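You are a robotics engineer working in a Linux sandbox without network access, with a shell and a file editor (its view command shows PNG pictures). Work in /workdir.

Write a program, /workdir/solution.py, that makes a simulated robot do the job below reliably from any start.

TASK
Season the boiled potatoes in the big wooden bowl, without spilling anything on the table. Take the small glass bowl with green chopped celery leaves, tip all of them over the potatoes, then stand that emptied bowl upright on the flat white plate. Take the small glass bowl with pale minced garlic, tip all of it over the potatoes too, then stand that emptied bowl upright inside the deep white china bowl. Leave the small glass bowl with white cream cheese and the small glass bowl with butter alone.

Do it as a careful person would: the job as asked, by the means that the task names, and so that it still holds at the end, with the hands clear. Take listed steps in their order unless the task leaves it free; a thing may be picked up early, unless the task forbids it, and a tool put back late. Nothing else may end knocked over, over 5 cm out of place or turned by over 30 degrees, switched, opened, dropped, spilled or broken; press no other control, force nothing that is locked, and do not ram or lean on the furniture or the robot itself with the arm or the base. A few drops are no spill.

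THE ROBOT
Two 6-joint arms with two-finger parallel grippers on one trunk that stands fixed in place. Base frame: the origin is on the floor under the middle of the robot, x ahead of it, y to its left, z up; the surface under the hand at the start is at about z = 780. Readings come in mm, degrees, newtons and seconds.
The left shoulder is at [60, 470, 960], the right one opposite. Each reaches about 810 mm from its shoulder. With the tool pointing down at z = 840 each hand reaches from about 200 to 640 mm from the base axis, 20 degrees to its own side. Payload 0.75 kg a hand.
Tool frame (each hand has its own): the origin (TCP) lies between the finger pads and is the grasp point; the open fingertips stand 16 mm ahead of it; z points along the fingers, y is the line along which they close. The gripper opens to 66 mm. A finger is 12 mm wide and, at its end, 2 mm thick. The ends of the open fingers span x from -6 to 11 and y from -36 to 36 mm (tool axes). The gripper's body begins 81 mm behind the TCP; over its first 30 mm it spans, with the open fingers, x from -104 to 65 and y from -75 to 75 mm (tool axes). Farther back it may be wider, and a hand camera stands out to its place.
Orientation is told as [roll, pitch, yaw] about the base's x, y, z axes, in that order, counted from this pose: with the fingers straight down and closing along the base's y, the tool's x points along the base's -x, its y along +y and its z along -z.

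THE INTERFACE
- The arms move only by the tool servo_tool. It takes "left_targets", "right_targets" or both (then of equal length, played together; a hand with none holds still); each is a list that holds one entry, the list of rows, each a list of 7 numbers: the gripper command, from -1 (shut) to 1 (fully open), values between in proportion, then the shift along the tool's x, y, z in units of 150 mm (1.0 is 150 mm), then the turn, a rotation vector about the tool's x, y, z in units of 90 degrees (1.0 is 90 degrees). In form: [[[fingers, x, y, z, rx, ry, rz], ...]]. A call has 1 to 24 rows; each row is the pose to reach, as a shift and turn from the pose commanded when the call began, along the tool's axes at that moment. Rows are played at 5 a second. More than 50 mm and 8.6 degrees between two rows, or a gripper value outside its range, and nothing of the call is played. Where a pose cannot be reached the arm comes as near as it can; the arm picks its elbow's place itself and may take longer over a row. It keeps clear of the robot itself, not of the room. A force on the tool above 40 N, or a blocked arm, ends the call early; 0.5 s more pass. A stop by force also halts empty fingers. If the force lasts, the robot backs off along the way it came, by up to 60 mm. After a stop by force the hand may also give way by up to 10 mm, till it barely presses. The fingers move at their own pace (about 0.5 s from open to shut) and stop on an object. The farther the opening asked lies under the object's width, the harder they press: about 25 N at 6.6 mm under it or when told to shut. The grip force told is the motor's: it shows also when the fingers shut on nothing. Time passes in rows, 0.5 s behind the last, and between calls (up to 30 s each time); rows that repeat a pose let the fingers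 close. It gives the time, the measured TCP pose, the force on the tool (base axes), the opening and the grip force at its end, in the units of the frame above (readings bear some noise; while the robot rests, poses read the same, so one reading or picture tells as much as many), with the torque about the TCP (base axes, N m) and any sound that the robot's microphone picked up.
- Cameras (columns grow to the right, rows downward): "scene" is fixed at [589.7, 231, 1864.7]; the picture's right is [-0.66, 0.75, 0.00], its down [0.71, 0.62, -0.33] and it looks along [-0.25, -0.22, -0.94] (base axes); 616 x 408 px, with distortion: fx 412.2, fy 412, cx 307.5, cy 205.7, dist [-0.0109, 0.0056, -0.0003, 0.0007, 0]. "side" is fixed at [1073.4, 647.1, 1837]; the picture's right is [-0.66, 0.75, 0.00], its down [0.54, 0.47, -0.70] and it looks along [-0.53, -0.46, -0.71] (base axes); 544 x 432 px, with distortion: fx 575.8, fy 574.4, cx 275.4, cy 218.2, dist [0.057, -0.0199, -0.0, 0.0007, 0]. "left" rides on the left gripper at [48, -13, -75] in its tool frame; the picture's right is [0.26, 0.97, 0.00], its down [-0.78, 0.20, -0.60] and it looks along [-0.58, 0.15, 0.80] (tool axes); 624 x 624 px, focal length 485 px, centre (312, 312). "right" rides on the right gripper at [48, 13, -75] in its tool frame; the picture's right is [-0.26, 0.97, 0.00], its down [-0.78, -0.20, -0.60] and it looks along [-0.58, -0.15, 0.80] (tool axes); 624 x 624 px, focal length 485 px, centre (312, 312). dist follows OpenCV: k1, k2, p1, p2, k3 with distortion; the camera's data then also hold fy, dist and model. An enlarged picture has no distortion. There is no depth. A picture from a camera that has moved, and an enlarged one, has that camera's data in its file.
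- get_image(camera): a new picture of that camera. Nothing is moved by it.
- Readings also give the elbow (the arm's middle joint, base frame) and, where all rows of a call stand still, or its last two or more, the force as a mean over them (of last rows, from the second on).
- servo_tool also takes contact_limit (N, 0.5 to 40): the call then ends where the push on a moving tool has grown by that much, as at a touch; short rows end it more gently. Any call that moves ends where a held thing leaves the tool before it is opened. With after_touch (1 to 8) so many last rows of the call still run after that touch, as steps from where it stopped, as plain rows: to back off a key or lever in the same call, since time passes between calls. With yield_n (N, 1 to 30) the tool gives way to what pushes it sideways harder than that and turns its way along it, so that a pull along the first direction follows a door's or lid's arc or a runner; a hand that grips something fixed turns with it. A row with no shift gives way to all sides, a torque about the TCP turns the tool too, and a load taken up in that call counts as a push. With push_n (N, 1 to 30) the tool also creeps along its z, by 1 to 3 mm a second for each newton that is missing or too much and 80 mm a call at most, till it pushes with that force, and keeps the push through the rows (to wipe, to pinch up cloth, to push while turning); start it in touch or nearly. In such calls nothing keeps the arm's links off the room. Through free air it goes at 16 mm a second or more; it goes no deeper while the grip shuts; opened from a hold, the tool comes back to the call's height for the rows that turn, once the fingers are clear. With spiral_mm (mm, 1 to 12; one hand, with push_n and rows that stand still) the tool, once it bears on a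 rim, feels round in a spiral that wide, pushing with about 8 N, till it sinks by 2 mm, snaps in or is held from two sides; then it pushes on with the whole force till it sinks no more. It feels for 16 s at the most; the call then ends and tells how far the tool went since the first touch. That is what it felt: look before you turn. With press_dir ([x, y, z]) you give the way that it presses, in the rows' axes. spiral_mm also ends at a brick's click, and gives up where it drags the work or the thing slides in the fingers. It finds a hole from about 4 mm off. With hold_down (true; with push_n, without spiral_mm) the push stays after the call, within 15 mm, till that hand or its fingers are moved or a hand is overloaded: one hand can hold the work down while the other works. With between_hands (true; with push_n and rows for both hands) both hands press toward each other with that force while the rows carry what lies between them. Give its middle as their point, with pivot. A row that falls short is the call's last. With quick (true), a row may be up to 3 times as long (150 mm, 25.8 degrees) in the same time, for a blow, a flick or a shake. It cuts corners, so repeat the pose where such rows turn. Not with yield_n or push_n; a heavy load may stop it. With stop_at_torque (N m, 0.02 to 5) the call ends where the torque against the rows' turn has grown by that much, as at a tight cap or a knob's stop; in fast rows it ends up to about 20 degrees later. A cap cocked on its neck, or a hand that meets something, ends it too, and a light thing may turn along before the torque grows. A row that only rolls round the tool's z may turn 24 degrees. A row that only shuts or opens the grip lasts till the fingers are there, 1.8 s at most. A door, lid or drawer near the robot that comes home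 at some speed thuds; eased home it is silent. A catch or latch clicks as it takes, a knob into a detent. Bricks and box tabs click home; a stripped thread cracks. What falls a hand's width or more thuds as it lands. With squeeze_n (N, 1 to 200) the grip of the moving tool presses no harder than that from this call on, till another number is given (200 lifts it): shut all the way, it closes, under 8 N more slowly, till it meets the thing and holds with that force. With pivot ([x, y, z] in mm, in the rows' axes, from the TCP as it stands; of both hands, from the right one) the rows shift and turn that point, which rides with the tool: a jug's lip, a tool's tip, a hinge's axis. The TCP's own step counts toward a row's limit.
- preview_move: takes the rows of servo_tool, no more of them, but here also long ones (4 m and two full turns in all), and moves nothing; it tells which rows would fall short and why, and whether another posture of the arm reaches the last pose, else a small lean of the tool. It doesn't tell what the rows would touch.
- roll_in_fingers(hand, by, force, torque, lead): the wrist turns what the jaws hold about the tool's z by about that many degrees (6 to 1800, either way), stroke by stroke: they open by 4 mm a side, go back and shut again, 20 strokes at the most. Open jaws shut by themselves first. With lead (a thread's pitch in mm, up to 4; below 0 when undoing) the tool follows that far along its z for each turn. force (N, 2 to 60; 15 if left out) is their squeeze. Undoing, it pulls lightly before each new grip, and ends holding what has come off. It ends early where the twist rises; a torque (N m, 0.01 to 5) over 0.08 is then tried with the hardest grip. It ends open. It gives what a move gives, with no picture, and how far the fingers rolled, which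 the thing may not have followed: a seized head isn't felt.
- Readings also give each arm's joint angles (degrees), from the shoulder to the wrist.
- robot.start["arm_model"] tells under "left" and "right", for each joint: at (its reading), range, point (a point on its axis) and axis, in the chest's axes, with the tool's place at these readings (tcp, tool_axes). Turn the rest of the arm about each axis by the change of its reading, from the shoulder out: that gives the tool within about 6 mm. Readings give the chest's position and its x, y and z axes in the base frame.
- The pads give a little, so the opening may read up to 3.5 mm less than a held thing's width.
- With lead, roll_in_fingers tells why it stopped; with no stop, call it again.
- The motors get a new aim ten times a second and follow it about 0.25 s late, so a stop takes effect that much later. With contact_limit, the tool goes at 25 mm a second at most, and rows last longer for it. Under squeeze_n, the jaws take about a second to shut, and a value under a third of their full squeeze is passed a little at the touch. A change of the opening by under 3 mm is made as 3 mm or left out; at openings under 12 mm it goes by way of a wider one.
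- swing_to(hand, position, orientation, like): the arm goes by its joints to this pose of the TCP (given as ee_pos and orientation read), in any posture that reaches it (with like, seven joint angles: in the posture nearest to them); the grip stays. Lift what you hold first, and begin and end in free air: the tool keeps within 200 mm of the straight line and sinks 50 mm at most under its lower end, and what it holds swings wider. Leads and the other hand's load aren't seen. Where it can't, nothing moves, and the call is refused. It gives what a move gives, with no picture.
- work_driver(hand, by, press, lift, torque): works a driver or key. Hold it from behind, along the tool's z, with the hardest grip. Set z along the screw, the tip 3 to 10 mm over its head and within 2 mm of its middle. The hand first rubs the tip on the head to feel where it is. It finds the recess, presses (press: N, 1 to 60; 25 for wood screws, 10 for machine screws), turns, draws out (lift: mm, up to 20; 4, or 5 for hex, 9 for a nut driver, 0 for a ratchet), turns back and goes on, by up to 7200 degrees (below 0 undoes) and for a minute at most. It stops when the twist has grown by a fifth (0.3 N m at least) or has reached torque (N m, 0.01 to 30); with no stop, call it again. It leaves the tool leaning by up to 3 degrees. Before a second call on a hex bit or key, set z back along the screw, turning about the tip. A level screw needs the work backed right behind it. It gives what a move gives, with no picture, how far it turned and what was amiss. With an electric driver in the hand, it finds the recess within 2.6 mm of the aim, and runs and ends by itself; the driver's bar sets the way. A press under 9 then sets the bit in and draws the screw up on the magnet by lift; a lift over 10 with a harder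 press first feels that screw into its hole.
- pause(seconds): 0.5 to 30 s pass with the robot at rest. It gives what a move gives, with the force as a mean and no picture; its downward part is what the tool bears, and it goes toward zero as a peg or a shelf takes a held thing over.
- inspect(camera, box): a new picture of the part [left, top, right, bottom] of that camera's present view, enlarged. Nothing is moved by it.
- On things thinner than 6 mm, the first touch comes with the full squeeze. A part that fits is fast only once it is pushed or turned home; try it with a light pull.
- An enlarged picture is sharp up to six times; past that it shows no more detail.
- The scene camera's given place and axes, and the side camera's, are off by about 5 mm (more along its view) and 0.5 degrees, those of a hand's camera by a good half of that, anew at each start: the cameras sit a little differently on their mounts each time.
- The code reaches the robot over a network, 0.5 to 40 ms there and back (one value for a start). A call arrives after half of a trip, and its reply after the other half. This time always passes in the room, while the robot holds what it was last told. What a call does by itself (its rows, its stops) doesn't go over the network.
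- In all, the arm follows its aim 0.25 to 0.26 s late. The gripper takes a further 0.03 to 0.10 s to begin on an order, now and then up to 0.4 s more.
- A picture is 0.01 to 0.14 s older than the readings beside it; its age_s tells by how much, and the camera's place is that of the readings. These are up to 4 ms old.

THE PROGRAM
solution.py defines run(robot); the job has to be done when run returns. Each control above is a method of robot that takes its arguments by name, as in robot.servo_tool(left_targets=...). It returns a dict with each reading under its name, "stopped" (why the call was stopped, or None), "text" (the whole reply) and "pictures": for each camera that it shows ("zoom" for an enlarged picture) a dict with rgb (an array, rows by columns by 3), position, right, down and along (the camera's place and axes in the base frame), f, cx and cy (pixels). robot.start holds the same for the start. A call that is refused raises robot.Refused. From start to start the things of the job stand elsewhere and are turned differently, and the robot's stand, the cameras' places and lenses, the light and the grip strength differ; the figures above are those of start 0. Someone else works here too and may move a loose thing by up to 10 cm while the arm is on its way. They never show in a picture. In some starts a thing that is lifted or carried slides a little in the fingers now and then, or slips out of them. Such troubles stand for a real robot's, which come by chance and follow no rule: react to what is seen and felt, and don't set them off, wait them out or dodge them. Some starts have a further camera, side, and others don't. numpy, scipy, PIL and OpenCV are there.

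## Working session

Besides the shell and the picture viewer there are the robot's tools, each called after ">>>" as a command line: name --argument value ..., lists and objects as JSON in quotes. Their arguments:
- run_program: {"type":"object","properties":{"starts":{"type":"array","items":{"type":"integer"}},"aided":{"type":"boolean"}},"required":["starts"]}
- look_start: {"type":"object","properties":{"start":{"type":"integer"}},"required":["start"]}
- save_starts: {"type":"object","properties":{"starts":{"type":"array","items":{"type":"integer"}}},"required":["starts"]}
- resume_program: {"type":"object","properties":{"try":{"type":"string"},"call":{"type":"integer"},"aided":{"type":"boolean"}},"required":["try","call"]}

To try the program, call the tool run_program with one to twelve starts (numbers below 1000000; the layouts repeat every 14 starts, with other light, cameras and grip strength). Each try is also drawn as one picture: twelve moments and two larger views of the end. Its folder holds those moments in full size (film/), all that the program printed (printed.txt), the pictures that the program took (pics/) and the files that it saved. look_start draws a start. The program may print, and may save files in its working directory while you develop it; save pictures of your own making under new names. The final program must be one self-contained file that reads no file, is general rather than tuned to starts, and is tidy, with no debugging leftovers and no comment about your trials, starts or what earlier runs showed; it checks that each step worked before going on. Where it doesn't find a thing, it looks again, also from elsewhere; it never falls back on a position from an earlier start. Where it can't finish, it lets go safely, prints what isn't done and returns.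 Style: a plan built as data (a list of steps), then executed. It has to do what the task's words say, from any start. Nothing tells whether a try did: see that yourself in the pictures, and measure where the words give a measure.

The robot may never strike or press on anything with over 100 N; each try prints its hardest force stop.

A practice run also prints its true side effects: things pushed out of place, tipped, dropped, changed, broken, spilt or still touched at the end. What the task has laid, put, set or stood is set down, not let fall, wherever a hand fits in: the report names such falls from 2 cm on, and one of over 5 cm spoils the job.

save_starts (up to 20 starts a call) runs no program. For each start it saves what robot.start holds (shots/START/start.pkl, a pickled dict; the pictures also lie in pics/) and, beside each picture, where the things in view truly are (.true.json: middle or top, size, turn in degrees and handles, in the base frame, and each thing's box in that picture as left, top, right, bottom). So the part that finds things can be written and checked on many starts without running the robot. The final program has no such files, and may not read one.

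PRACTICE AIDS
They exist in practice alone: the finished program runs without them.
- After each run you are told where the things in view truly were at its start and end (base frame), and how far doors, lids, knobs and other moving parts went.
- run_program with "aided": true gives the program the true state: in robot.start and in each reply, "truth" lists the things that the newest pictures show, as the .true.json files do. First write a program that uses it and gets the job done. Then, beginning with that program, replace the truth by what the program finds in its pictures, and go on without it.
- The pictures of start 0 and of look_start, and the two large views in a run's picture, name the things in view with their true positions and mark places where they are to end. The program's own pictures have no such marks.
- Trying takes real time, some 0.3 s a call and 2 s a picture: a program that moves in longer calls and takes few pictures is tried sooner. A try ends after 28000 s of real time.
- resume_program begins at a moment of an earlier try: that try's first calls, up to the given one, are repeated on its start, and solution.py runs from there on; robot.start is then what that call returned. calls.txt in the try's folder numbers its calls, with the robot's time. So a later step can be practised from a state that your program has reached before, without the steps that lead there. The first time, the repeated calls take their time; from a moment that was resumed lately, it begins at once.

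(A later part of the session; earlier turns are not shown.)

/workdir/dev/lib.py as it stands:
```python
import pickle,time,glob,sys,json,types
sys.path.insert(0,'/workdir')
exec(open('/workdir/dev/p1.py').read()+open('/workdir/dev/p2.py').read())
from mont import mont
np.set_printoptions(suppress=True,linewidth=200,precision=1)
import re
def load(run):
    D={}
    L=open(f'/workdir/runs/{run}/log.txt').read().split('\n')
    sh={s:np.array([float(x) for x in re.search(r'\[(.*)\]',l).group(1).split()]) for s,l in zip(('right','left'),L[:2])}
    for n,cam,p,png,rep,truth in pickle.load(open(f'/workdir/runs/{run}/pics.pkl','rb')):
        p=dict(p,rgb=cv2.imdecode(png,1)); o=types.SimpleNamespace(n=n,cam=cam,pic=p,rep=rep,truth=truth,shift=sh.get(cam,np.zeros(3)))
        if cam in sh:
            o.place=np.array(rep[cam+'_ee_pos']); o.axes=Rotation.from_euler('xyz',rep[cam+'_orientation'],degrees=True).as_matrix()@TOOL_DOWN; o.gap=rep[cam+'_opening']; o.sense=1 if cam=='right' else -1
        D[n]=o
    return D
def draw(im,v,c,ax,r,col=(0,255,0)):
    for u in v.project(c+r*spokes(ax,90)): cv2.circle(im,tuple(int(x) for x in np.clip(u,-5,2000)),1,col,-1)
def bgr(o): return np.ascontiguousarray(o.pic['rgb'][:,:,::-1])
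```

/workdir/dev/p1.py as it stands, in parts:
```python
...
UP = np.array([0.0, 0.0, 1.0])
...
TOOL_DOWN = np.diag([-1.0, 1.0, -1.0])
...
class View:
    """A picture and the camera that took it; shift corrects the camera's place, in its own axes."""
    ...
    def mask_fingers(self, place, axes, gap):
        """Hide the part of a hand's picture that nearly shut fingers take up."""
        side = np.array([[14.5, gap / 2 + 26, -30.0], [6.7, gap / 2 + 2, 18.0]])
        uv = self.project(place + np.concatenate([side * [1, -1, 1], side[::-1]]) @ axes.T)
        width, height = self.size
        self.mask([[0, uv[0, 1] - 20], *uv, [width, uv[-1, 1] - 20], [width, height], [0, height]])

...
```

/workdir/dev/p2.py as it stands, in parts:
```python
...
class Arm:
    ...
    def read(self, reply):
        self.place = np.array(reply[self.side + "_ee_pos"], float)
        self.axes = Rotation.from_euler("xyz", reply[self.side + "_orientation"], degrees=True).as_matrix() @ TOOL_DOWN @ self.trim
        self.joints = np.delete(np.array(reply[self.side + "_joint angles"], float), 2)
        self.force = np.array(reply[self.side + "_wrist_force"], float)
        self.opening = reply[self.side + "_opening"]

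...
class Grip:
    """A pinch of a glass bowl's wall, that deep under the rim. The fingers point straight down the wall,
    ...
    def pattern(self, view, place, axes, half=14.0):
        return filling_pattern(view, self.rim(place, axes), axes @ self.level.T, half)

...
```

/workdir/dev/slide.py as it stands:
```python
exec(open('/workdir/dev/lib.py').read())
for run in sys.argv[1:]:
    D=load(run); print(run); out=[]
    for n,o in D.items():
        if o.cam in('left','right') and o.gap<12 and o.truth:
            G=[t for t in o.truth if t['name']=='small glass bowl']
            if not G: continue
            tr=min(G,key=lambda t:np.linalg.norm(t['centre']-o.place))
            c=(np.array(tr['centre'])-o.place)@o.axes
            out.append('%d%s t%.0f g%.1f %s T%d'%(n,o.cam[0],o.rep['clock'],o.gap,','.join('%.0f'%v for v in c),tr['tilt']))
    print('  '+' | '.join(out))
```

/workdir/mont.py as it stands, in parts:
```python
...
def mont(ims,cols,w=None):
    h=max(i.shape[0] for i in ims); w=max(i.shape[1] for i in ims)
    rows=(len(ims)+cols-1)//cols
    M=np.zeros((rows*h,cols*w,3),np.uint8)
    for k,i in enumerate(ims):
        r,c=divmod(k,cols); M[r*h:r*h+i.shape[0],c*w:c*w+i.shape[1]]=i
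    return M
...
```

View /workdir/tmp/a.png

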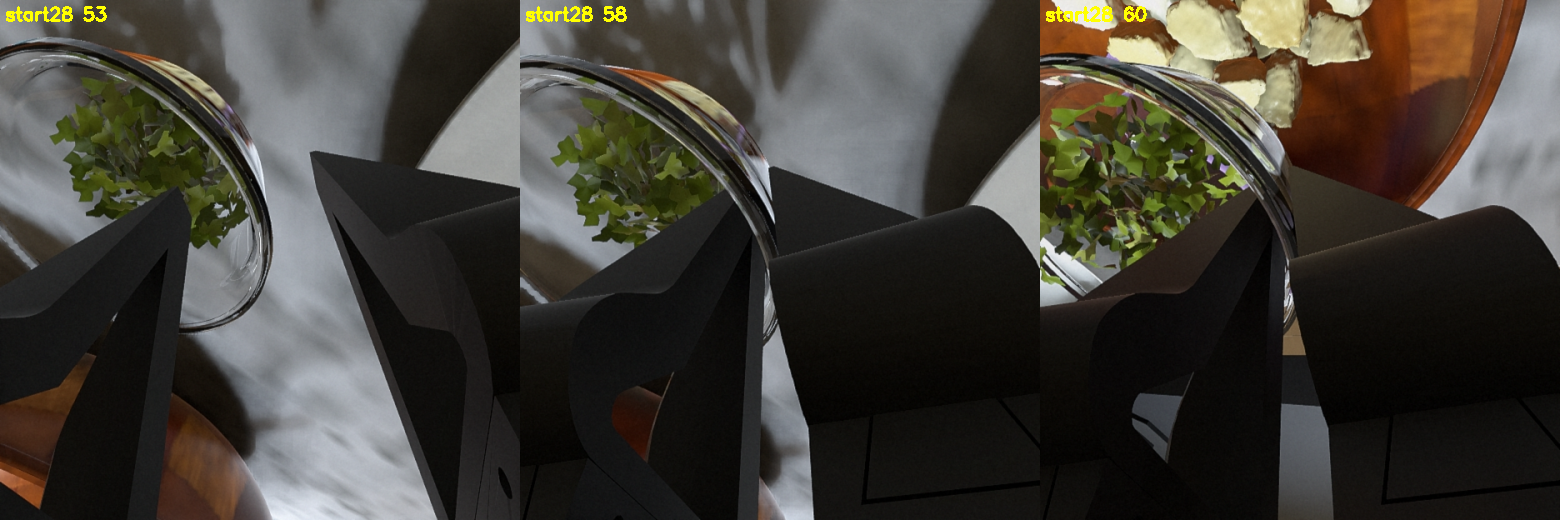

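```bash
cd /workdir; cat > dev/pairs.py <<'EOF'
exec(open('/workdir/dev/lib.py').read())
ims=[]
for run in sys.argv[1:]:
    D=load(run); ref=None; k=0
    for n,o in D.items():
        if o.cam in('left','right'):
            if o.gap>5: ref=None; k=0; continue
            k+=1
            if k==1: ref=o; continue
            if k>2: continue
            row=[]
            for p in (ref,o):
                im=(255*(bgr(p)/255.)**0.7).astype(np.uint8); im=im[50:400,:330] if p.cam=='right' else im[50:400,294:]
                im=cv2.resize(im,(165,175),interpolation=cv2.INTER_AREA); cv2.putText(im,(run[9:]+' ' if p is ref else '')+'%d g%.1f'%(p.n,p.gap),(2,12),0,0.45,(0,255,255),1); row.append(im)
            ims.append(np.hstack(row))
cv2.imwrite('/workdir/tmp/a.png',mont(ims,6))
EOF
python3 dev/pairs.py $(ls runs | grep -E "^017"); python3 dev/slide.py $(ls runs | grep -E "^017") | sed 's/ t[0-9]* / /g; s/ T[0-9]*//g'
```

```text
017_start28
  19r g3.1 1,-31,26 | 21r g3.1 2,-28,24 | 58r g3.4 1,-31,26 | 60r g3.4 1,-28,28 | 95r g3.4 1,-31,26 | 97r g3.4 2,-28,23 | 106r g2.5 8,-29,27 | 135r g3.4 -2,-36,25 | 145r g2.2 10,-29,30 | 151r g2.2 10,-29,37 | 188l g2.5 1,34,21 | 190l g2.5 -0,33,22 | 226l g3.4 -1,33,21 | 228l g3.1 -1,33,21 | 264l g3.4 1,33,21 | 266l g3.6 -0,33,20 | 275l g2.5 1,31,25
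017_start29
  19r g3.4 0,-31,23 | 21r g3.4 4,-29,24 | 93r g2.9 1,-32,22 | 95r g2.5 4,-29,24 | 131r g2.9 1,-31,21 | 133r g2.2 4,-29,27 | 142r g2.1 9,-32,37 | 148r g2.1 8,-32,44 | 199l g3.6 1,31,19 | 201l g3.6 2,36,24 | 237l g2.9 0,31,21 | 239l g2.2 2,37,26 | 275l g3.4 2,32,21 | 277l g3.4 3,36,24 | 286l g2.5 -1,40,15
017_start30
  19r g2.3 2,-34,18 | 21r g2.3 2,-36,17 | 58r g2.3 1,-34,17 | 60r g2.3 1,-35,17 | 97r g2.3 2,-35,18 | 99r g2.3 2,-36,17 | 108r g2.5 1,-35,18 | 146l g3.0 3,34,19 | 148l g3.0 0,35,18 | 184l g2.8 3,34,19 | 186l g2.8 1,35,18 | 222l g2.3 3,34,19 | 224l g2.5 1,35,17 | 233l g2.1 1,34,19
017_start31
  19r g3.4 10,-32,17 | 21r g2.3 5,-32,25 | 54r g3.0 10,-31,18 | 56r g2.7 5,-32,16 | 91r g2.7 10,-32,18 | 93r g2.7 6,-32,16 | 102r g2.3 6,-27,27 | 140l g3.0 2,33,21 | 142l g2.3 4,33,27 | 177l g2.7 1,32,24 | 179l g2.7 4,34,26 | 215l g3.4 2,33,22 | 217l g3.4 4,33,27 | 226l g2.3 4,37,27
017_start32
  19r g3.1 -1,-34,21 | 21r g3.1 2,-35,22 | 57r g2.5 -0,-34,20 | 59r g2.5 2,-35,21 | 95r g2.2 1,-34,18 | 97r g2.2 4,-36,20 | 106r g2.2 2,-38,17 | 145l g2.5 1,31,22 | 147l g2.8 6,29,25 | 183l g3.1 0,32,24 | 185l g3.1 5,29,27 | 221l g3.4 0,32,23 | 223l g3.4 5,28,26 | 232l g3.1 8,32,23
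017_start33
  19r g3.7 -2,-39,17 | 21r g3.1 -0,-42,22 | 57r g2.7 -1,-37,16 | 59r g2.7 -0,-41,19 | 95r g2.7 -2,-36,17 | 97r g2.7 -1,-41,19 | 106r g2.4 -7,-45,13 | 144l g3.7 3,30,18 | 146l g3.7 3,35,18 | 181l g3.4 4,31,22 | 184l g3.4 4,35,21 | 220l g4.1 5,34,18 | 222l g3.7 3,35,21 | 231l g3.4 1,29,23
017_start34
  21r g3.5 5,-31,22 | 23r g3.5 5,-29,21 | 60r g3.2 5,-30,22 | 62r g3.5 5,-29,22 | 98r g3.2 6,-31,22 | 100r g3.2 6,-29,22 | 109r g3.2 10,-30,23 | 138l g3.2 3,33,23 | 140l g3.2 4,31,23 | 176l g2.4 3,32,24 | 178l g2.4 4,30,23 | 214l g3.0 2,33,24 | 216l g3.0 3,29,24 | 225l g2.7 6,30,26
017_start35
  20r g3.3 -2,-33,22 | 22r g3.3 4,-33,27 | 59r g3.3 -3,-32,23 | 61r g3.3 4,-33,28 | 98r g4.0 -3,-32,20 | 100r g4.0 4,-33,25 | 109r g3.7 -0,-43,13 | 138l g3.3 6,34,16 | 140l g3.3 3,38,14 | 176l g3.5 7,34,16 | 178l g3.5 3,37,15 | 213l g3.3 7,34,14 | 215l g3.3 3,37,13 | 224l g3.3 -0,35,15
```

View /workdir/tmp/a.png

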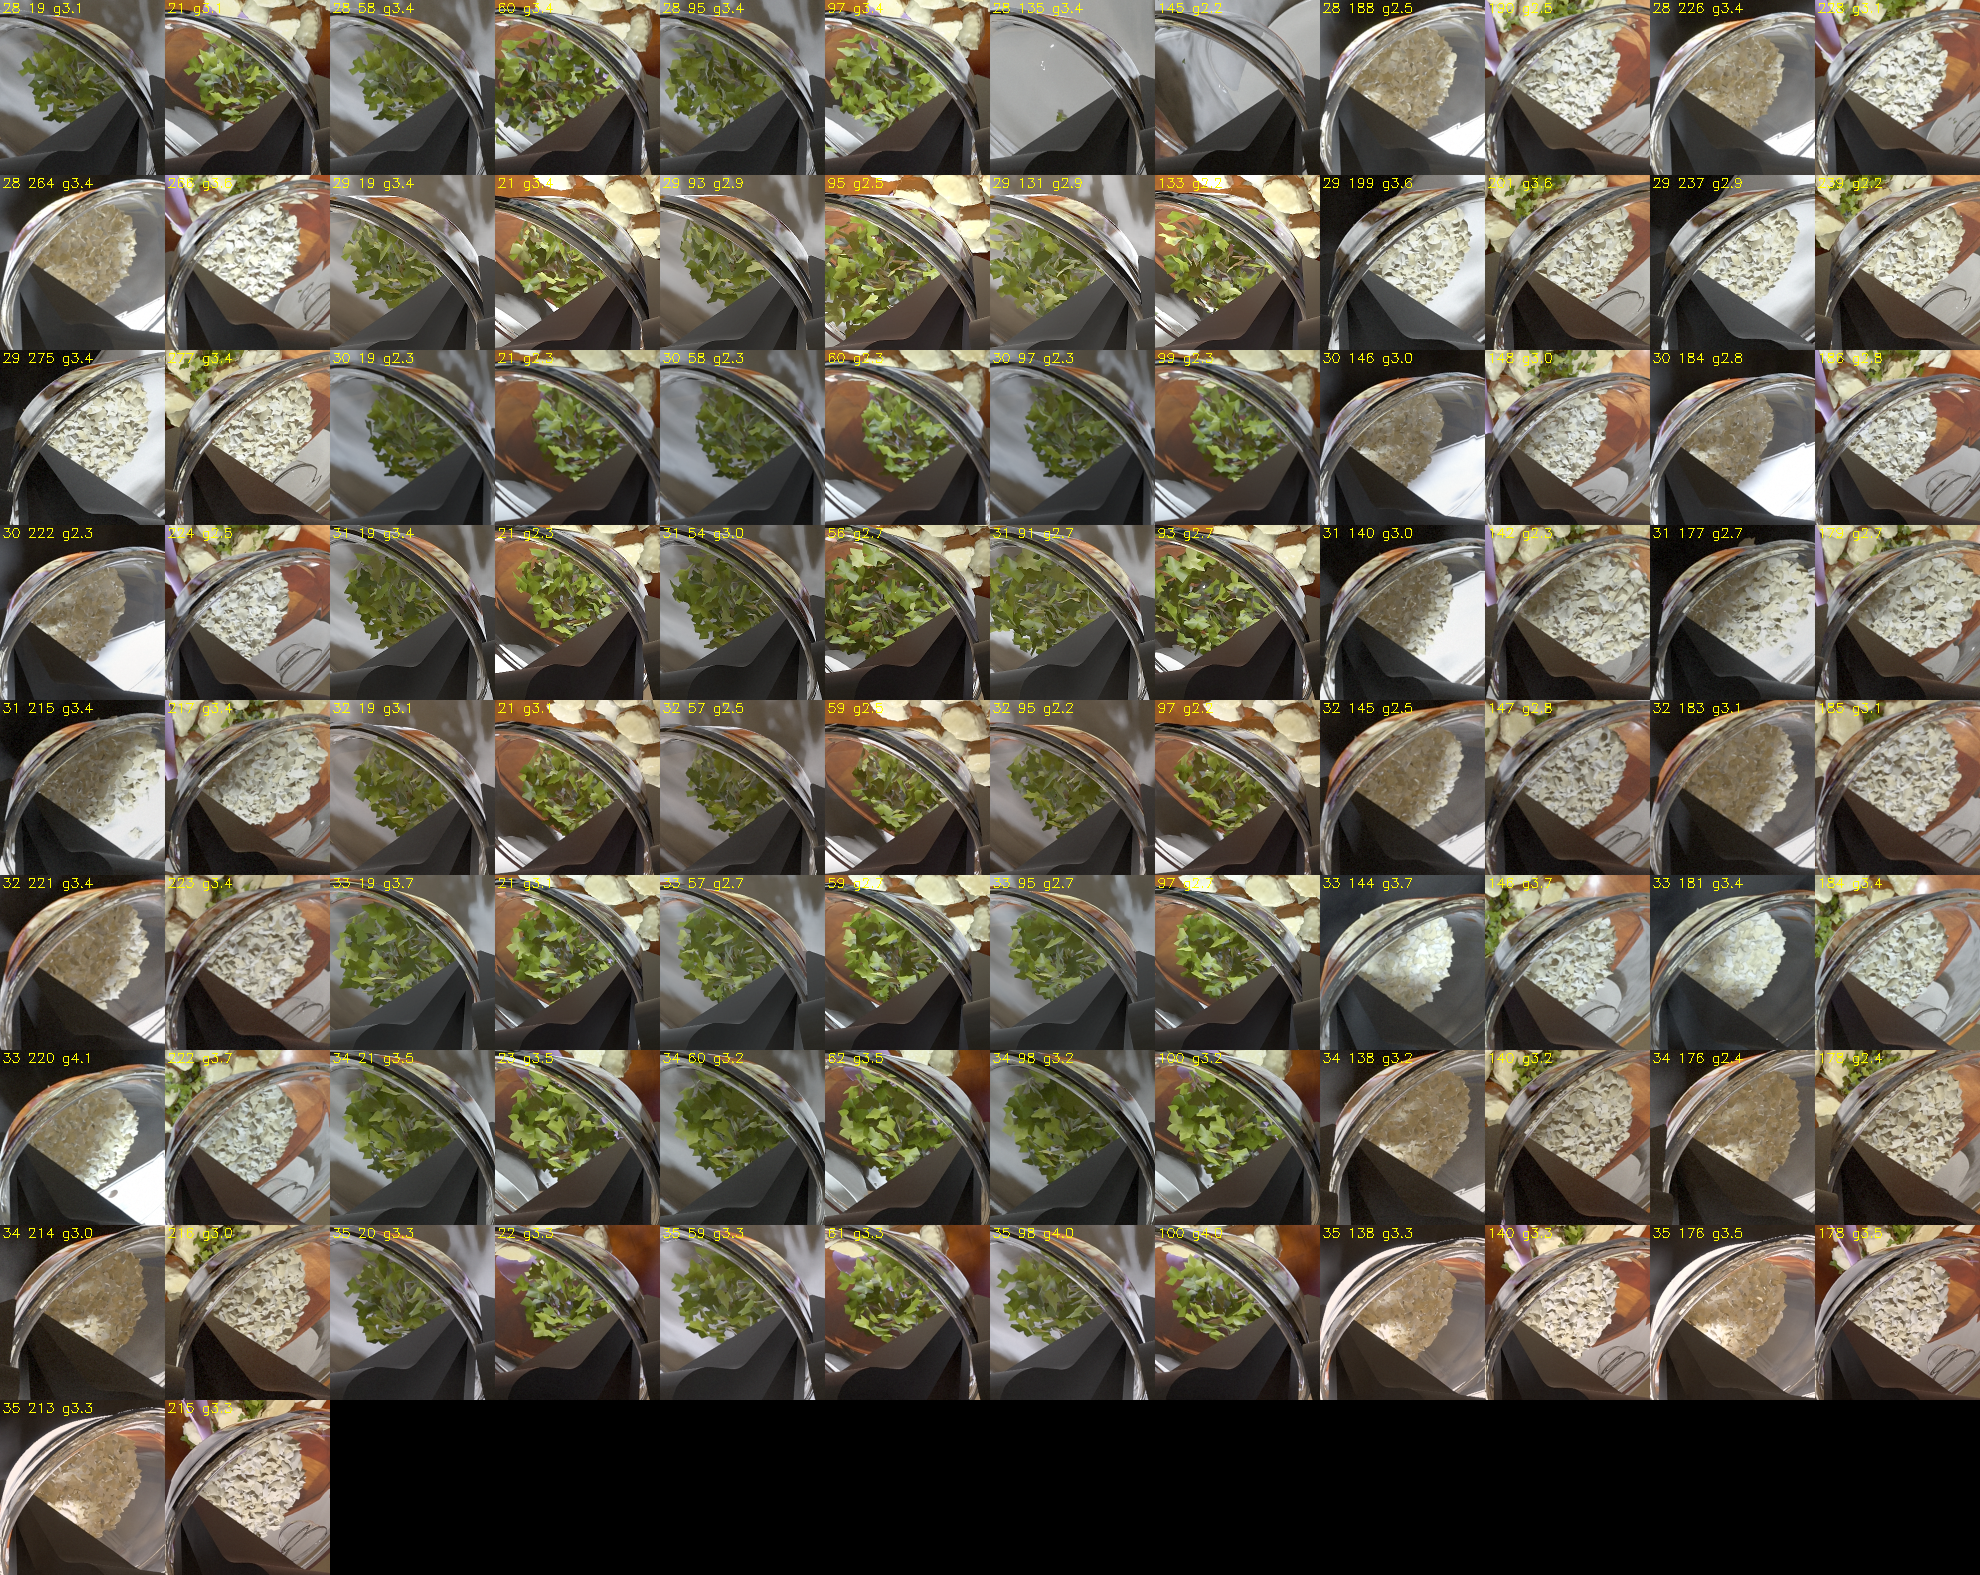

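```bash
cd /workdir; cat > dev/after.py <<'EOF'
exec(open('/workdir/dev/lib.py').read())
ims=[]
for a in sys.argv[1:]:
    if 'start' in a: D=load(a); run=a; continue
    n0=int(a); seen=False
    for n,o in D.items():
        if n>n0 and o.cam=='scene': seen=True
        if n>n0 and seen and o.cam in('left','right') and o.gap>60:
            im=(255*(bgr(o)/255.)**0.7).astype(np.uint8)[:400]; cv2.putText(im,run[4:]+' %d'%n,(5,20),0,0.6,(0,255,255),2); ims.append(im); break
cv2.imwrite('/workdir/tmp/a.png',mont(ims,2))
EOF
python3 dev/after.py 017_start29 95 017_start31 56 142 016_start25 22
```

```text
(no output)
```

View /workdir/tmp/a.png

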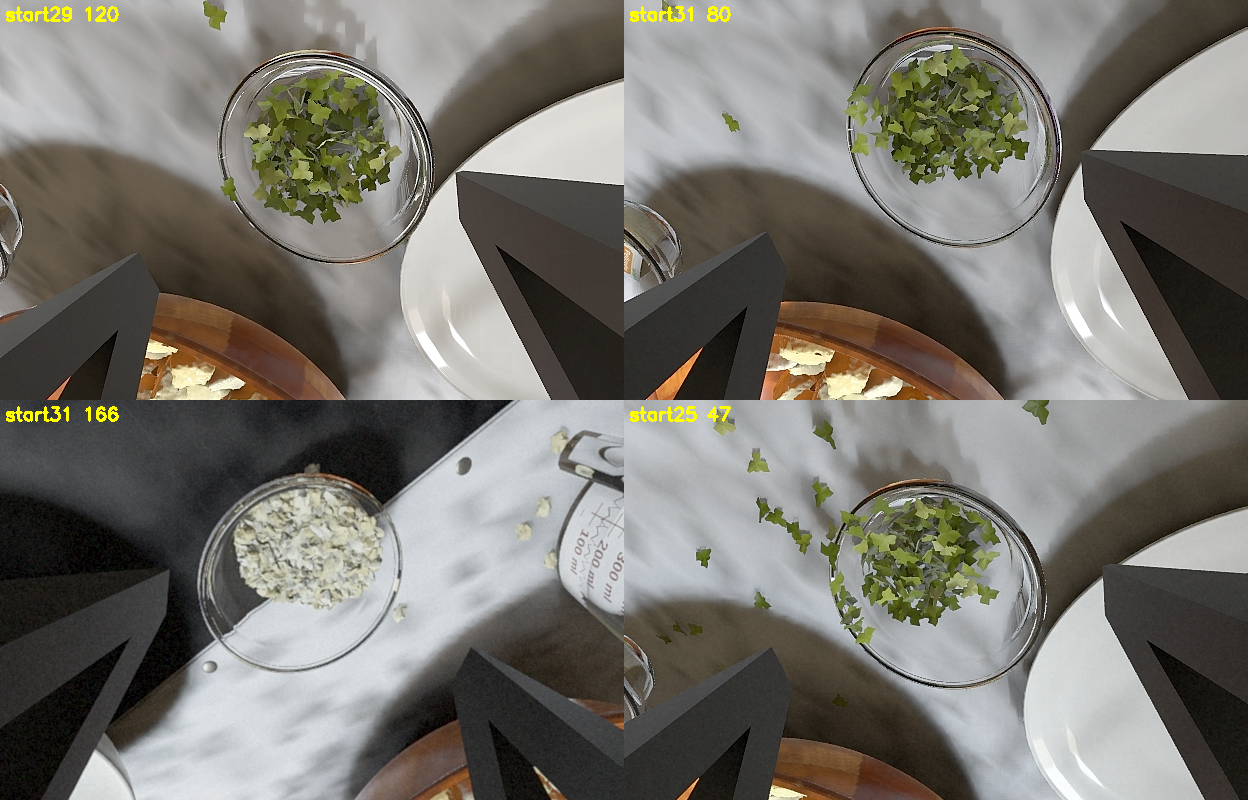

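```bash
cd /workdir
cat dev/e3.py; sed -n 17,23p runs/016_start25/calls.txt | cut -c1-400
```

```text
VARIANTS=[(35,15,13,200),(20,15,12,200),(5,15,12,200)]
def run(robot):
    np.set_printoptions(suppress=True,linewidth=200,precision=1)
    try:
        k=int(open('/workdir/tmp/variant').read()); open('/workdir/tmp/variant','w').write(str(k+1))
    except Exception as e: print(e); k=0
    slant,flare,depth,sq=VARIANTS[k]; print(VARIANTS[k])
    h=H(robot,'right'); h.grip=34/33-1; h.cp=h.p-[-0.2,-0.1,0.4]
    def lg(t):
        r=robot.get_image(camera='right'); g=[t for t in r['truth'] if t['name']=='small glass bowl'][0]
        print(t,'t%.1f'%h.rep['clock'],h.p[2],h.open,h.rep['right_grasp_force'],np.array(g['centre'])-h.p,g['tilt'],g['yaw'],h.rep['stopped'] or '')
    o,R=grasp_frame('right',43.2,slant,flare,depth); o=o-3*heading(43.2-90)
    p=np.array([599,-181.5,817.3])+o; w=unit(UP-(UP@R[:,1])*R[:,1])
    h.go(p+45*w,R,step=10); h.go(h.cp+p+25*w-h.p,R@h.R.T@h.cR,step=10); h.go(h.cp+p-h.p,R@h.R.T@h.cR,step=10)
    h.fingers(-1,4,squeeze_n=sq); lg('0')
    h.go(h.cp+[0,0,65],h.cR,step=10); lg('lift')
    for k in range(2): h.go(h.cp+[0,0,35],h.cR,step=20); lg('up')
    for k in range(3): h.go(h.cp+[-13,38,0],h.cR,step=20); lg('side')
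17 24.3 s servo_tool
18 25.0 s servo_tool
19 26.6 s servo_tool
20 26.6 s get_image
21 31.4 s servo_tool
22 31.4 s get_image
23 35.4 s servo_tool
```

```bash
cd /workdir; cat > dev/e6.py <<'EOF'
import pickle
def run(robot):
    np.set_printoptions(suppress=True,linewidth=200,precision=1)
    S={'r':robot.start}; side='right' if robot.start['right_opening']<10 else 'left'; P=[]
    def ax(): return Rotation.from_euler('xyz',S['r'][side+'_orientation'],degrees=True).as_matrix()@TOOL_DOWN
    A=ax()
    def up(dz,n,**k):
        S['r']=robot.servo_tool(**{side+'_targets':[[[-1,*(A.T@UP*dz*(i+1)/n/150).tolist(),0,0,0] for i in range(n)]]},**k)
    def lg(t):
        r=robot.get_image(camera=side); p=np.array(S['r'][side+'_ee_pos'])
        g=min([t for t in r['truth'] if t['name']=='small glass bowl'],key=lambda t:np.linalg.norm(t['centre']-p))
        P.append(r['pictures'][side]['rgb'])
        print(t,'t%.2f'%S['r']['clock'],r.get('taken'),p[2],S['r'][side+'_opening'],S['r'][side+'_grasp_force'],(np.array(g['centre'])-p)@ax(),g['tilt'],g['yaw'],S['r']['stopped'] or '')
    lg('0')
    up(50,2); lg('a')
    for k in range(12):
        up(8,1); lg(k)
    pickle.dump(P,open('e6.pkl','wb'))
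EOF
cat dev/p1.py dev/e6.py > solution.py
```

```text
(no output)
```

>>> resume_program --try "016_start25" --call 19 --aided true

```text
start 25: the program ran to its end; ended at 37 s after 27 calls; force stops 0; side effects: herb bowl is still touched; picture: runs/018_start25/film.png
truly, at the start (base frame, mm): small glass bowl middle [600.0, -180.0, 801.0], turned -90.0 degrees; wooden bowl middle [580.0, 50.0, 822.0], turned -90.0 degrees; side plate middle [445.0, -190.0, 790.0], turned -90.0 degrees; small glass bowl middle [590.0, 359.0, 801.0], turned -176.0 degrees; serving dish middle [428.0, 317.0, 814.0], turned -56.0 degrees; serving spoon middle [484.0, 46.0, 845.0], turned -134.0 degrees; potato piece middle [507.0, 61.0, 798.0], turned -89.0 degrees; potato piece middle [531.0, 47.0, 815.0], turned -97.0 degrees; potato piece middle [570.0, 95.0, 814.0], turned -86.0 degrees; potato piece middle [523.0, 30.0, 798.0], turned -93.0 degrees; potato piece middle [552.0, 74.0, 797.0], turned -91.0 degrees; potato piece middle [563.0, 50.0, 811.0], turned -85.0 degrees; dish cloth middle [651.0, -651.0, 769.0], its own corners [[484.0, -523.0, 769.0], [521.0, -808.0, 769.0], [809.0, -775.0, 769.0], [771.0, -490.0, 770.0]], 100% lying open; potato piece middle [584.0, 72.0, 809.0], turned -97.0 degrees; potato piece middle [548.0, 28.0, 794.0], turned -89.0 degrees; potato piece middle [559.0, 10.0, 814.0], turned -89.0 degrees
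truly, at the end (base frame, mm): small glass bowl middle [599.0, -185.0, 914.0], turned -97.0 degrees; wooden bowl middle [580.0, 50.0, 822.0], turned -90.0 degrees; side plate middle [445.0, -190.0, 790.0], turned -90.0 degrees; small glass bowl middle [590.0, 359.0, 801.0], turned -176.0 degrees; serving dish middle [428.0, 317.0, 814.0], turned -56.0 degrees; potato piece middle [589.0, -43.0, 807.0], turned -90.0 degrees; potato piece middle [598.0, -31.0, 802.0], turned -95.0 degrees; potato piece middle [554.0, -25.0, 801.0], turned -92.0 degrees; potato piece middle [581.0, -11.0, 814.0], turned -83.0 degrees; potato piece middle [637.0, -18.0, 812.0], turned -89.0 degrees; potato piece middle [606.0, -9.0, 816.0], turned -80.0 degrees; potato piece middle [570.0, -16.0, 793.0], turned -90.0 degrees; potato piece middle [537.0, -10.0, 800.0], turned -90.0 degrees; potato piece middle [559.0, 10.0, 814.0], turned -89.0 degrees; potato piece middle [590.0, 12.0, 814.0], turned -91.0 degrees; potato piece middle [634.0, 1.0, 797.0], turned -70.0 degrees
0 t26.60  810.3 3.4 32.9 [  3.1 -33.8  19.7] 4 -97.0 
a t27.60  829.4 3.4 32.9 [  2.6 -33.5  19.7] 5 -97.0 
0 t28.30  837.6 3.4 33.6 [  2.5 -34.2  20. ] 5 -97.0 
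1 t29.10  846.4 3.4 32.5 [  2.8 -33.8  20.8] 5 -97.0 
2 t29.90  855.0 3.4 32.7 [  2.8 -34.2  20.5] 5 -97.0 
3 t30.70  862.0 3.4 32.7 [  2.7 -33.7  20.3] 5 -97.0 
4 t31.40  870.2 3.4 33.4 [  3.1 -33.9  20.6] 5 -97.0 
5 t32.20  877.6 3.4 33.1 [  1.9 -34.1  20. ] 5 -97.0 
6 t33.00  885.3 3.4 33.2 [  2.2 -34.1  20.7] 5 -97.0 
7 t33.80  892.2 3.4 33.5 [  2.3 -34.3  20.7] 5 -97.0 
8 t34.60  900.9 3.4 33.1 [  2.  -33.8  20.3] 5 -97.0 
9 t35.40  908.9 3.4 33.3 [  2.5 -33.7  20.2] 5 -97.0 
10 t36.20  917.0 7.2 1.2 [  0.6 -30.2  26.7] 14 -94.0 
11 t37.00  926.1 3.4 33.4 [  1.8 -34.   21.5] 7 -97.0
```

```bash
cd /workdir
cat > dev/e7.py <<'EOF'
import pickle
def run(robot):
    np.set_printoptions(suppress=True,linewidth=200,precision=1)
    V=open('/workdir/tmp/variants').read().split(); open('/workdir/tmp/variants','w').write(' '.join(V[1:])); sq=float(V[0]); print('squeeze',sq)
    S={'r':robot.start}; side='right' if robot.start['right_opening']<10 else 'left'; P=[]; sense=1 if side=='right' else -1
    def ax(): return Rotation.from_euler('xyz',S['r'][side+'_orientation'],degrees=True).as_matrix()@TOOL_DOWN
    A=ax(); out=[]
    def go(d,n,**k):
        S['r']=robot.servo_tool(**{side+'_targets':[[[-1,*(A.T@np.array(d,float)*(i+1)/n/150).tolist(),0,0,0] for i in range(n)]]},**k)
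    def lg(t):
        r=robot.get_image(camera=side); p=np.array(S['r'][side+'_ee_pos'])
        G=[t for t in r['truth'] if t['name']=='small glass bowl']
        g=min(G,key=lambda t:np.linalg.norm(t['centre']-p)) if G else dict(centre=p,tilt=-1)
        P.append(r['pictures'][side]['rgb']); v=View(r['pictures'][side]); v.mask_fingers(p,ax(),3)
        if 'pat' in S: sc=max(cv2.matchTemplate(Grip(sense,10-s).pattern(v,p,ax(),21.),S['pat'],cv2.TM_CCOEFF_NORMED).max() for s in range(-4,16,2))
        else: sc=1
        S['pat']=Grip(sense).pattern(v,p,ax())
        out.append('%s g%.1f f%.0f z%.0f T%d m%.0f%s'%(t,S['r'][side+'_opening'],S['r'][side+'_grasp_force'],((np.array(g['centre'])-p)@ax())[2],g['tilt'],sc*10,' STOP '+S['r']['stopped'] if S['r']['stopped'] else ''))
    go([0,0,0],7,squeeze_n=sq); lg('0')
    go([0,0,150],6); lg('a')
    for k in range(14):
        if S['r'][side+'_opening']<1: break
        go([-120*(-1)**k,0,0],5); lg(k)
    print(' | '.join(out))
    pickle.dump(P,open('e6.pkl','wb'))
EOF
cat dev/p1.py dev/p2.py dev/e7.py > solution.py; echo 200 18 12 > tmp/variants
```

```text
(no output)
```

>>> resume_program --try "016_start25" --call 18 --aided true

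```text
start 25: the program ran to its end; ended at 52 s after 32 calls; force stops 0; side effects: herb bowl is still touched; picture: runs/019_start25/film.png
truly, at the start (base frame, mm): small glass bowl middle [600.0, -180.0, 801.0], turned -90.0 degrees; wooden bowl middle [580.0, 50.0, 822.0], turned -90.0 degrees; side plate middle [445.0, -190.0, 790.0], turned -90.0 degrees; small glass bowl middle [590.0, 359.0, 801.0], turned -176.0 degrees; serving dish middle [428.0, 317.0, 814.0], turned -56.0 degrees; serving spoon middle [484.0, 46.0, 845.0], turned -134.0 degrees; potato piece middle [507.0, 61.0, 798.0], turned -89.0 degrees; potato piece middle [531.0, 47.0, 815.0], turned -97.0 degrees; potato piece middle [570.0, 95.0, 814.0], turned -86.0 degrees; potato piece middle [523.0, 30.0, 798.0], turned -93.0 degrees; potato piece middle [552.0, 74.0, 797.0], turned -91.0 degrees; potato piece middle [563.0, 50.0, 811.0], turned -85.0 degrees; dish cloth middle [651.0, -651.0, 769.0], its own corners [[484.0, -523.0, 769.0], [521.0, -808.0, 769.0], [809.0, -775.0, 769.0], [771.0, -490.0, 770.0]], 100% lying open; potato piece middle [584.0, 72.0, 809.0], turned -97.0 degrees; potato piece middle [548.0, 28.0, 794.0], turned -89.0 degrees; potato piece middle [559.0, 10.0, 814.0], turned -89.0 degrees
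truly, at the end (base frame, mm): small glass bowl middle [599.0, -185.0, 940.0], turned -99.0 degrees; wooden bowl middle [580.0, 50.0, 822.0], turned -90.0 degrees; side plate middle [445.0, -190.0, 790.0], turned -90.0 degrees; small glass bowl middle [590.0, 359.0, 801.0], turned -176.0 degrees; serving dish middle [428.0, 317.0, 814.0], turned -56.0 degrees; potato piece middle [589.0, -43.0, 807.0], turned -90.0 degrees; potato piece middle [598.0, -31.0, 802.0], turned -95.0 degrees; potato piece middle [554.0, -25.0, 801.0], turned -92.0 degrees; potato piece middle [581.0, -11.0, 814.0], turned -83.0 degrees; potato piece middle [606.0, -9.0, 816.0], turned -80.0 degrees; potato piece middle [637.0, -18.0, 812.0], turned -89.0 degrees; potato piece middle [570.0, -16.0, 793.0], turned -90.0 degrees; potato piece middle [537.0, -10.0, 800.0], turned -90.0 degrees; potato piece middle [559.0, 10.0, 814.0], turned -89.0 degrees; potato piece middle [590.0, 12.0, 814.0], turned -91.0 degrees; potato piece middle [634.0, 1.0, 797.0], turned -70.0 degrees
squeeze 200.0
0 g3.4 f33 z20 T4 m10 | a g7.7 f2 z20 T5 m2 | 0 g3.4 f32 z21 T5 m1 | 1 g3.4 f33 z22 T5 m6 | 2 g3.4 f33 z21 T5 m5 | 3 g3.4 f33 z23 T4 m5 | 4 g3.4 f33 z23 T4 m6 | 5 g3.4 f33 z24 T4 m6 | 6 g3.4 f33 z23 T4 m6 | 7 g3.4 f33 z23 T4 m6 | 8 g3.4 f33 z23 T4 m5 | 9 g3.4 f33 z23 T4 m5 | 10 g3.4 f33 z23 T4 m5 | 11 g3.4 f33 z23 T4 m6 | 12 g3.4 f33 z23 T4 m5 | 13 g3.4 f33 z23 T4 m6
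```

>>> resume_program --try "016_start25" --call 18 --aided true

```text
start 25: the program ran to its end; ended at 52 s after 32 calls; force stops 0; side effects: herb bowl is still touched; picture: runs/020_start25/film.png
truly, at the start (base frame, mm): small glass bowl middle [600.0, -180.0, 801.0], turned -90.0 degrees; wooden bowl middle [580.0, 50.0, 822.0], turned -90.0 degrees; side plate middle [445.0, -190.0, 790.0], turned -90.0 degrees; small glass bowl middle [590.0, 359.0, 801.0], turned -176.0 degrees; serving dish middle [428.0, 317.0, 814.0], turned -56.0 degrees; serving spoon middle [484.0, 46.0, 845.0], turned -134.0 degrees; potato piece middle [507.0, 61.0, 798.0], turned -89.0 degrees; potato piece middle [531.0, 47.0, 815.0], turned -97.0 degrees; potato piece middle [570.0, 95.0, 814.0], turned -86.0 degrees; potato piece middle [523.0, 30.0, 798.0], turned -93.0 degrees; potato piece middle [552.0, 74.0, 797.0], turned -91.0 degrees; potato piece middle [563.0, 50.0, 811.0], turned -85.0 degrees; dish cloth middle [651.0, -651.0, 769.0], its own corners [[484.0, -523.0, 769.0], [521.0, -808.0, 769.0], [809.0, -775.0, 769.0], [771.0, -490.0, 770.0]], 100% lying open; potato piece middle [584.0, 72.0, 809.0], turned -97.0 degrees; potato piece middle [548.0, 28.0, 794.0], turned -89.0 degrees; potato piece middle [559.0, 10.0, 814.0], turned -89.0 degrees
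truly, at the end (base frame, mm): small glass bowl middle [600.0, -185.0, 938.0], turned -101.0 degrees; wooden bowl middle [580.0, 50.0, 822.0], turned -90.0 degrees; side plate middle [445.0, -190.0, 790.0], turned -90.0 degrees; small glass bowl middle [590.0, 359.0, 801.0], turned -176.0 degrees; serving dish middle [428.0, 317.0, 814.0], turned -56.0 degrees; potato piece middle [589.0, -43.0, 807.0], turned -90.0 degrees; potato piece middle [598.0, -31.0, 802.0], turned -95.0 degrees; potato piece middle [554.0, -25.0, 801.0], turned -92.0 degrees; potato piece middle [581.0, -11.0, 814.0], turned -84.0 degrees; potato piece middle [606.0, -9.0, 816.0], turned -80.0 degrees; potato piece middle [637.0, -18.0, 812.0], turned -89.0 degrees; potato piece middle [570.0, -16.0, 793.0], turned -90.0 degrees; potato piece middle [537.0, -10.0, 800.0], turned -90.0 degrees; potato piece middle [559.0, 10.0, 814.0], turned -89.0 degrees; potato piece middle [590.0, 12.0, 814.0], turned -91.0 degrees; potato piece middle [634.0, 1.0, 797.0], turned -70.0 degrees
squeeze 18.0
0 g3.6 f17 z20 T4 m10 | a g3.6 f17 z20 T4 m7 | 0 g3.6 f16 z23 T3 m5 | 1 g3.6 f17 z24 T3 m6 | 2 g3.6 f17 z25 T3 m5 | 3 g3.6 f16 z26 T2 m6 | 4 g3.6 f16 z25 T3 m6 | 5 g3.6 f17 z26 T2 m6 | 6 g3.6 f17 z25 T3 m6 | 7 g3.6 f17 z25 T2 m6 | 8 g3.6 f16 z25 T3 m6 | 9 g3.6 f16 z25 T2 m6 | 10 g3.6 f16 z25 T3 m6 | 11 g3.6 f17 z25 T2 m6 | 12 g3.6 f16 z25 T3 m6 | 13 g3.6 f17 z25 T2 m6
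```

>>> resume_program --try "016_start25" --call 18 --aided true

```text
start 25: the program ran to its end; ended at 53 s after 32 calls; force stops 0; side effects: herb bowl is still touched; picture: runs/021_start25/film.png
truly, at the start (base frame, mm): small glass bowl middle [600.0, -180.0, 801.0], turned -90.0 degrees; wooden bowl middle [580.0, 50.0, 822.0], turned -90.0 degrees; side plate middle [445.0, -190.0, 790.0], turned -90.0 degrees; small glass bowl middle [590.0, 359.0, 801.0], turned -176.0 degrees; serving dish middle [428.0, 317.0, 814.0], turned -56.0 degrees; serving spoon middle [484.0, 46.0, 845.0], turned -134.0 degrees; potato piece middle [507.0, 61.0, 798.0], turned -89.0 degrees; potato piece middle [531.0, 47.0, 815.0], turned -97.0 degrees; potato piece middle [570.0, 95.0, 814.0], turned -86.0 degrees; potato piece middle [523.0, 30.0, 798.0], turned -93.0 degrees; potato piece middle [552.0, 74.0, 797.0], turned -91.0 degrees; potato piece middle [563.0, 50.0, 811.0], turned -85.0 degrees; dish cloth middle [651.0, -651.0, 769.0], its own corners [[484.0, -523.0, 769.0], [521.0, -808.0, 769.0], [809.0, -775.0, 769.0], [771.0, -490.0, 770.0]], 100% lying open; potato piece middle [584.0, 72.0, 809.0], turned -97.0 degrees; potato piece middle [548.0, 28.0, 794.0], turned -89.0 degrees; potato piece middle [559.0, 10.0, 814.0], turned -89.0 degrees
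truly, at the end (base frame, mm): small glass bowl middle [600.0, -184.0, 935.0], turned -99.0 degrees; wooden bowl middle [580.0, 50.0, 822.0], turned -90.0 degrees; side plate middle [445.0, -190.0, 790.0], turned -90.0 degrees; small glass bowl middle [590.0, 359.0, 801.0], turned -176.0 degrees; serving dish middle [428.0, 317.0, 814.0], turned -56.0 degrees; potato piece middle [589.0, -43.0, 807.0], turned -90.0 degrees; potato piece middle [598.0, -31.0, 802.0], turned -95.0 degrees; potato piece middle [554.0, -25.0, 801.0], turned -92.0 degrees; potato piece middle [581.0, -11.0, 814.0], turned -84.0 degrees; potato piece middle [606.0, -9.0, 816.0], turned -80.0 degrees; potato piece middle [637.0, -18.0, 812.0], turned -89.0 degrees; potato piece middle [570.0, -16.0, 793.0], turned -90.0 degrees; potato piece middle [537.0, -10.0, 800.0], turned -90.0 degrees; potato piece middle [559.0, 10.0, 814.0], turned -89.0 degrees; potato piece middle [590.0, 12.0, 814.0], turned -91.0 degrees; potato piece middle [634.0, 1.0, 797.0], turned -70.0 degrees
squeeze 12.0
0 g3.8 f14 z20 T3 m10 | a g3.8 f10 z24 T5 m2 | 0 g3.8 f10 z24 T5 m7 | 1 g3.8 f10 z24 T4 m7 | 2 g3.8 f10 z24 T5 m6 | 3 g3.8 f10 z25 T4 m7 | 4 g3.8 f10 z25 T5 m6 | 5 g3.8 f11 z29 T3 m4 | 6 g3.8 f11 z28 T4 m5 | 7 g3.8 f10 z28 T3 m6 | 8 g3.8 f10 z29 T4 m5 | 9 g3.8 f10 z29 T3 m5 | 10 g3.8 f10 z29 T4 m5 | 11 g3.8 f10 z29 T3 m6 | 12 g3.8 f10 z28 T4 m5 | 13 g3.8 f10 z28 T3 m6
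```

```bash
cd /workdir; cat > dev/e7v.py <<'EOF'
exec(open('/workdir/dev/lib.py').read())
ims=[]; idx=[int(x) for x in sys.argv[1].split(',')]
for run in sys.argv[2:]:
    P=pickle.load(open(f'/workdir/runs/{run}/e6.pkl','rb'))
    for i in idx:
        im=(255*(np.asarray(P[min(i,len(P)-1)])[:,:,::-1]/255.)**0.7).astype(np.uint8)[20:420]; im=cv2.resize(im,None,fx=.55,fy=.55,interpolation=cv2.INTER_AREA)
        cv2.putText(im,run[:3]+' %d'%i,(2,12),0,0.45,(0,255,255),1); ims.append(im)
cv2.imwrite('/workdir/tmp/a.png',mont(ims,len(idx)))
EOF
python3 dev/e7v.py 0,1,2,6,8 019_start25 020_start25 021_start25
```

```text
(no output)
```

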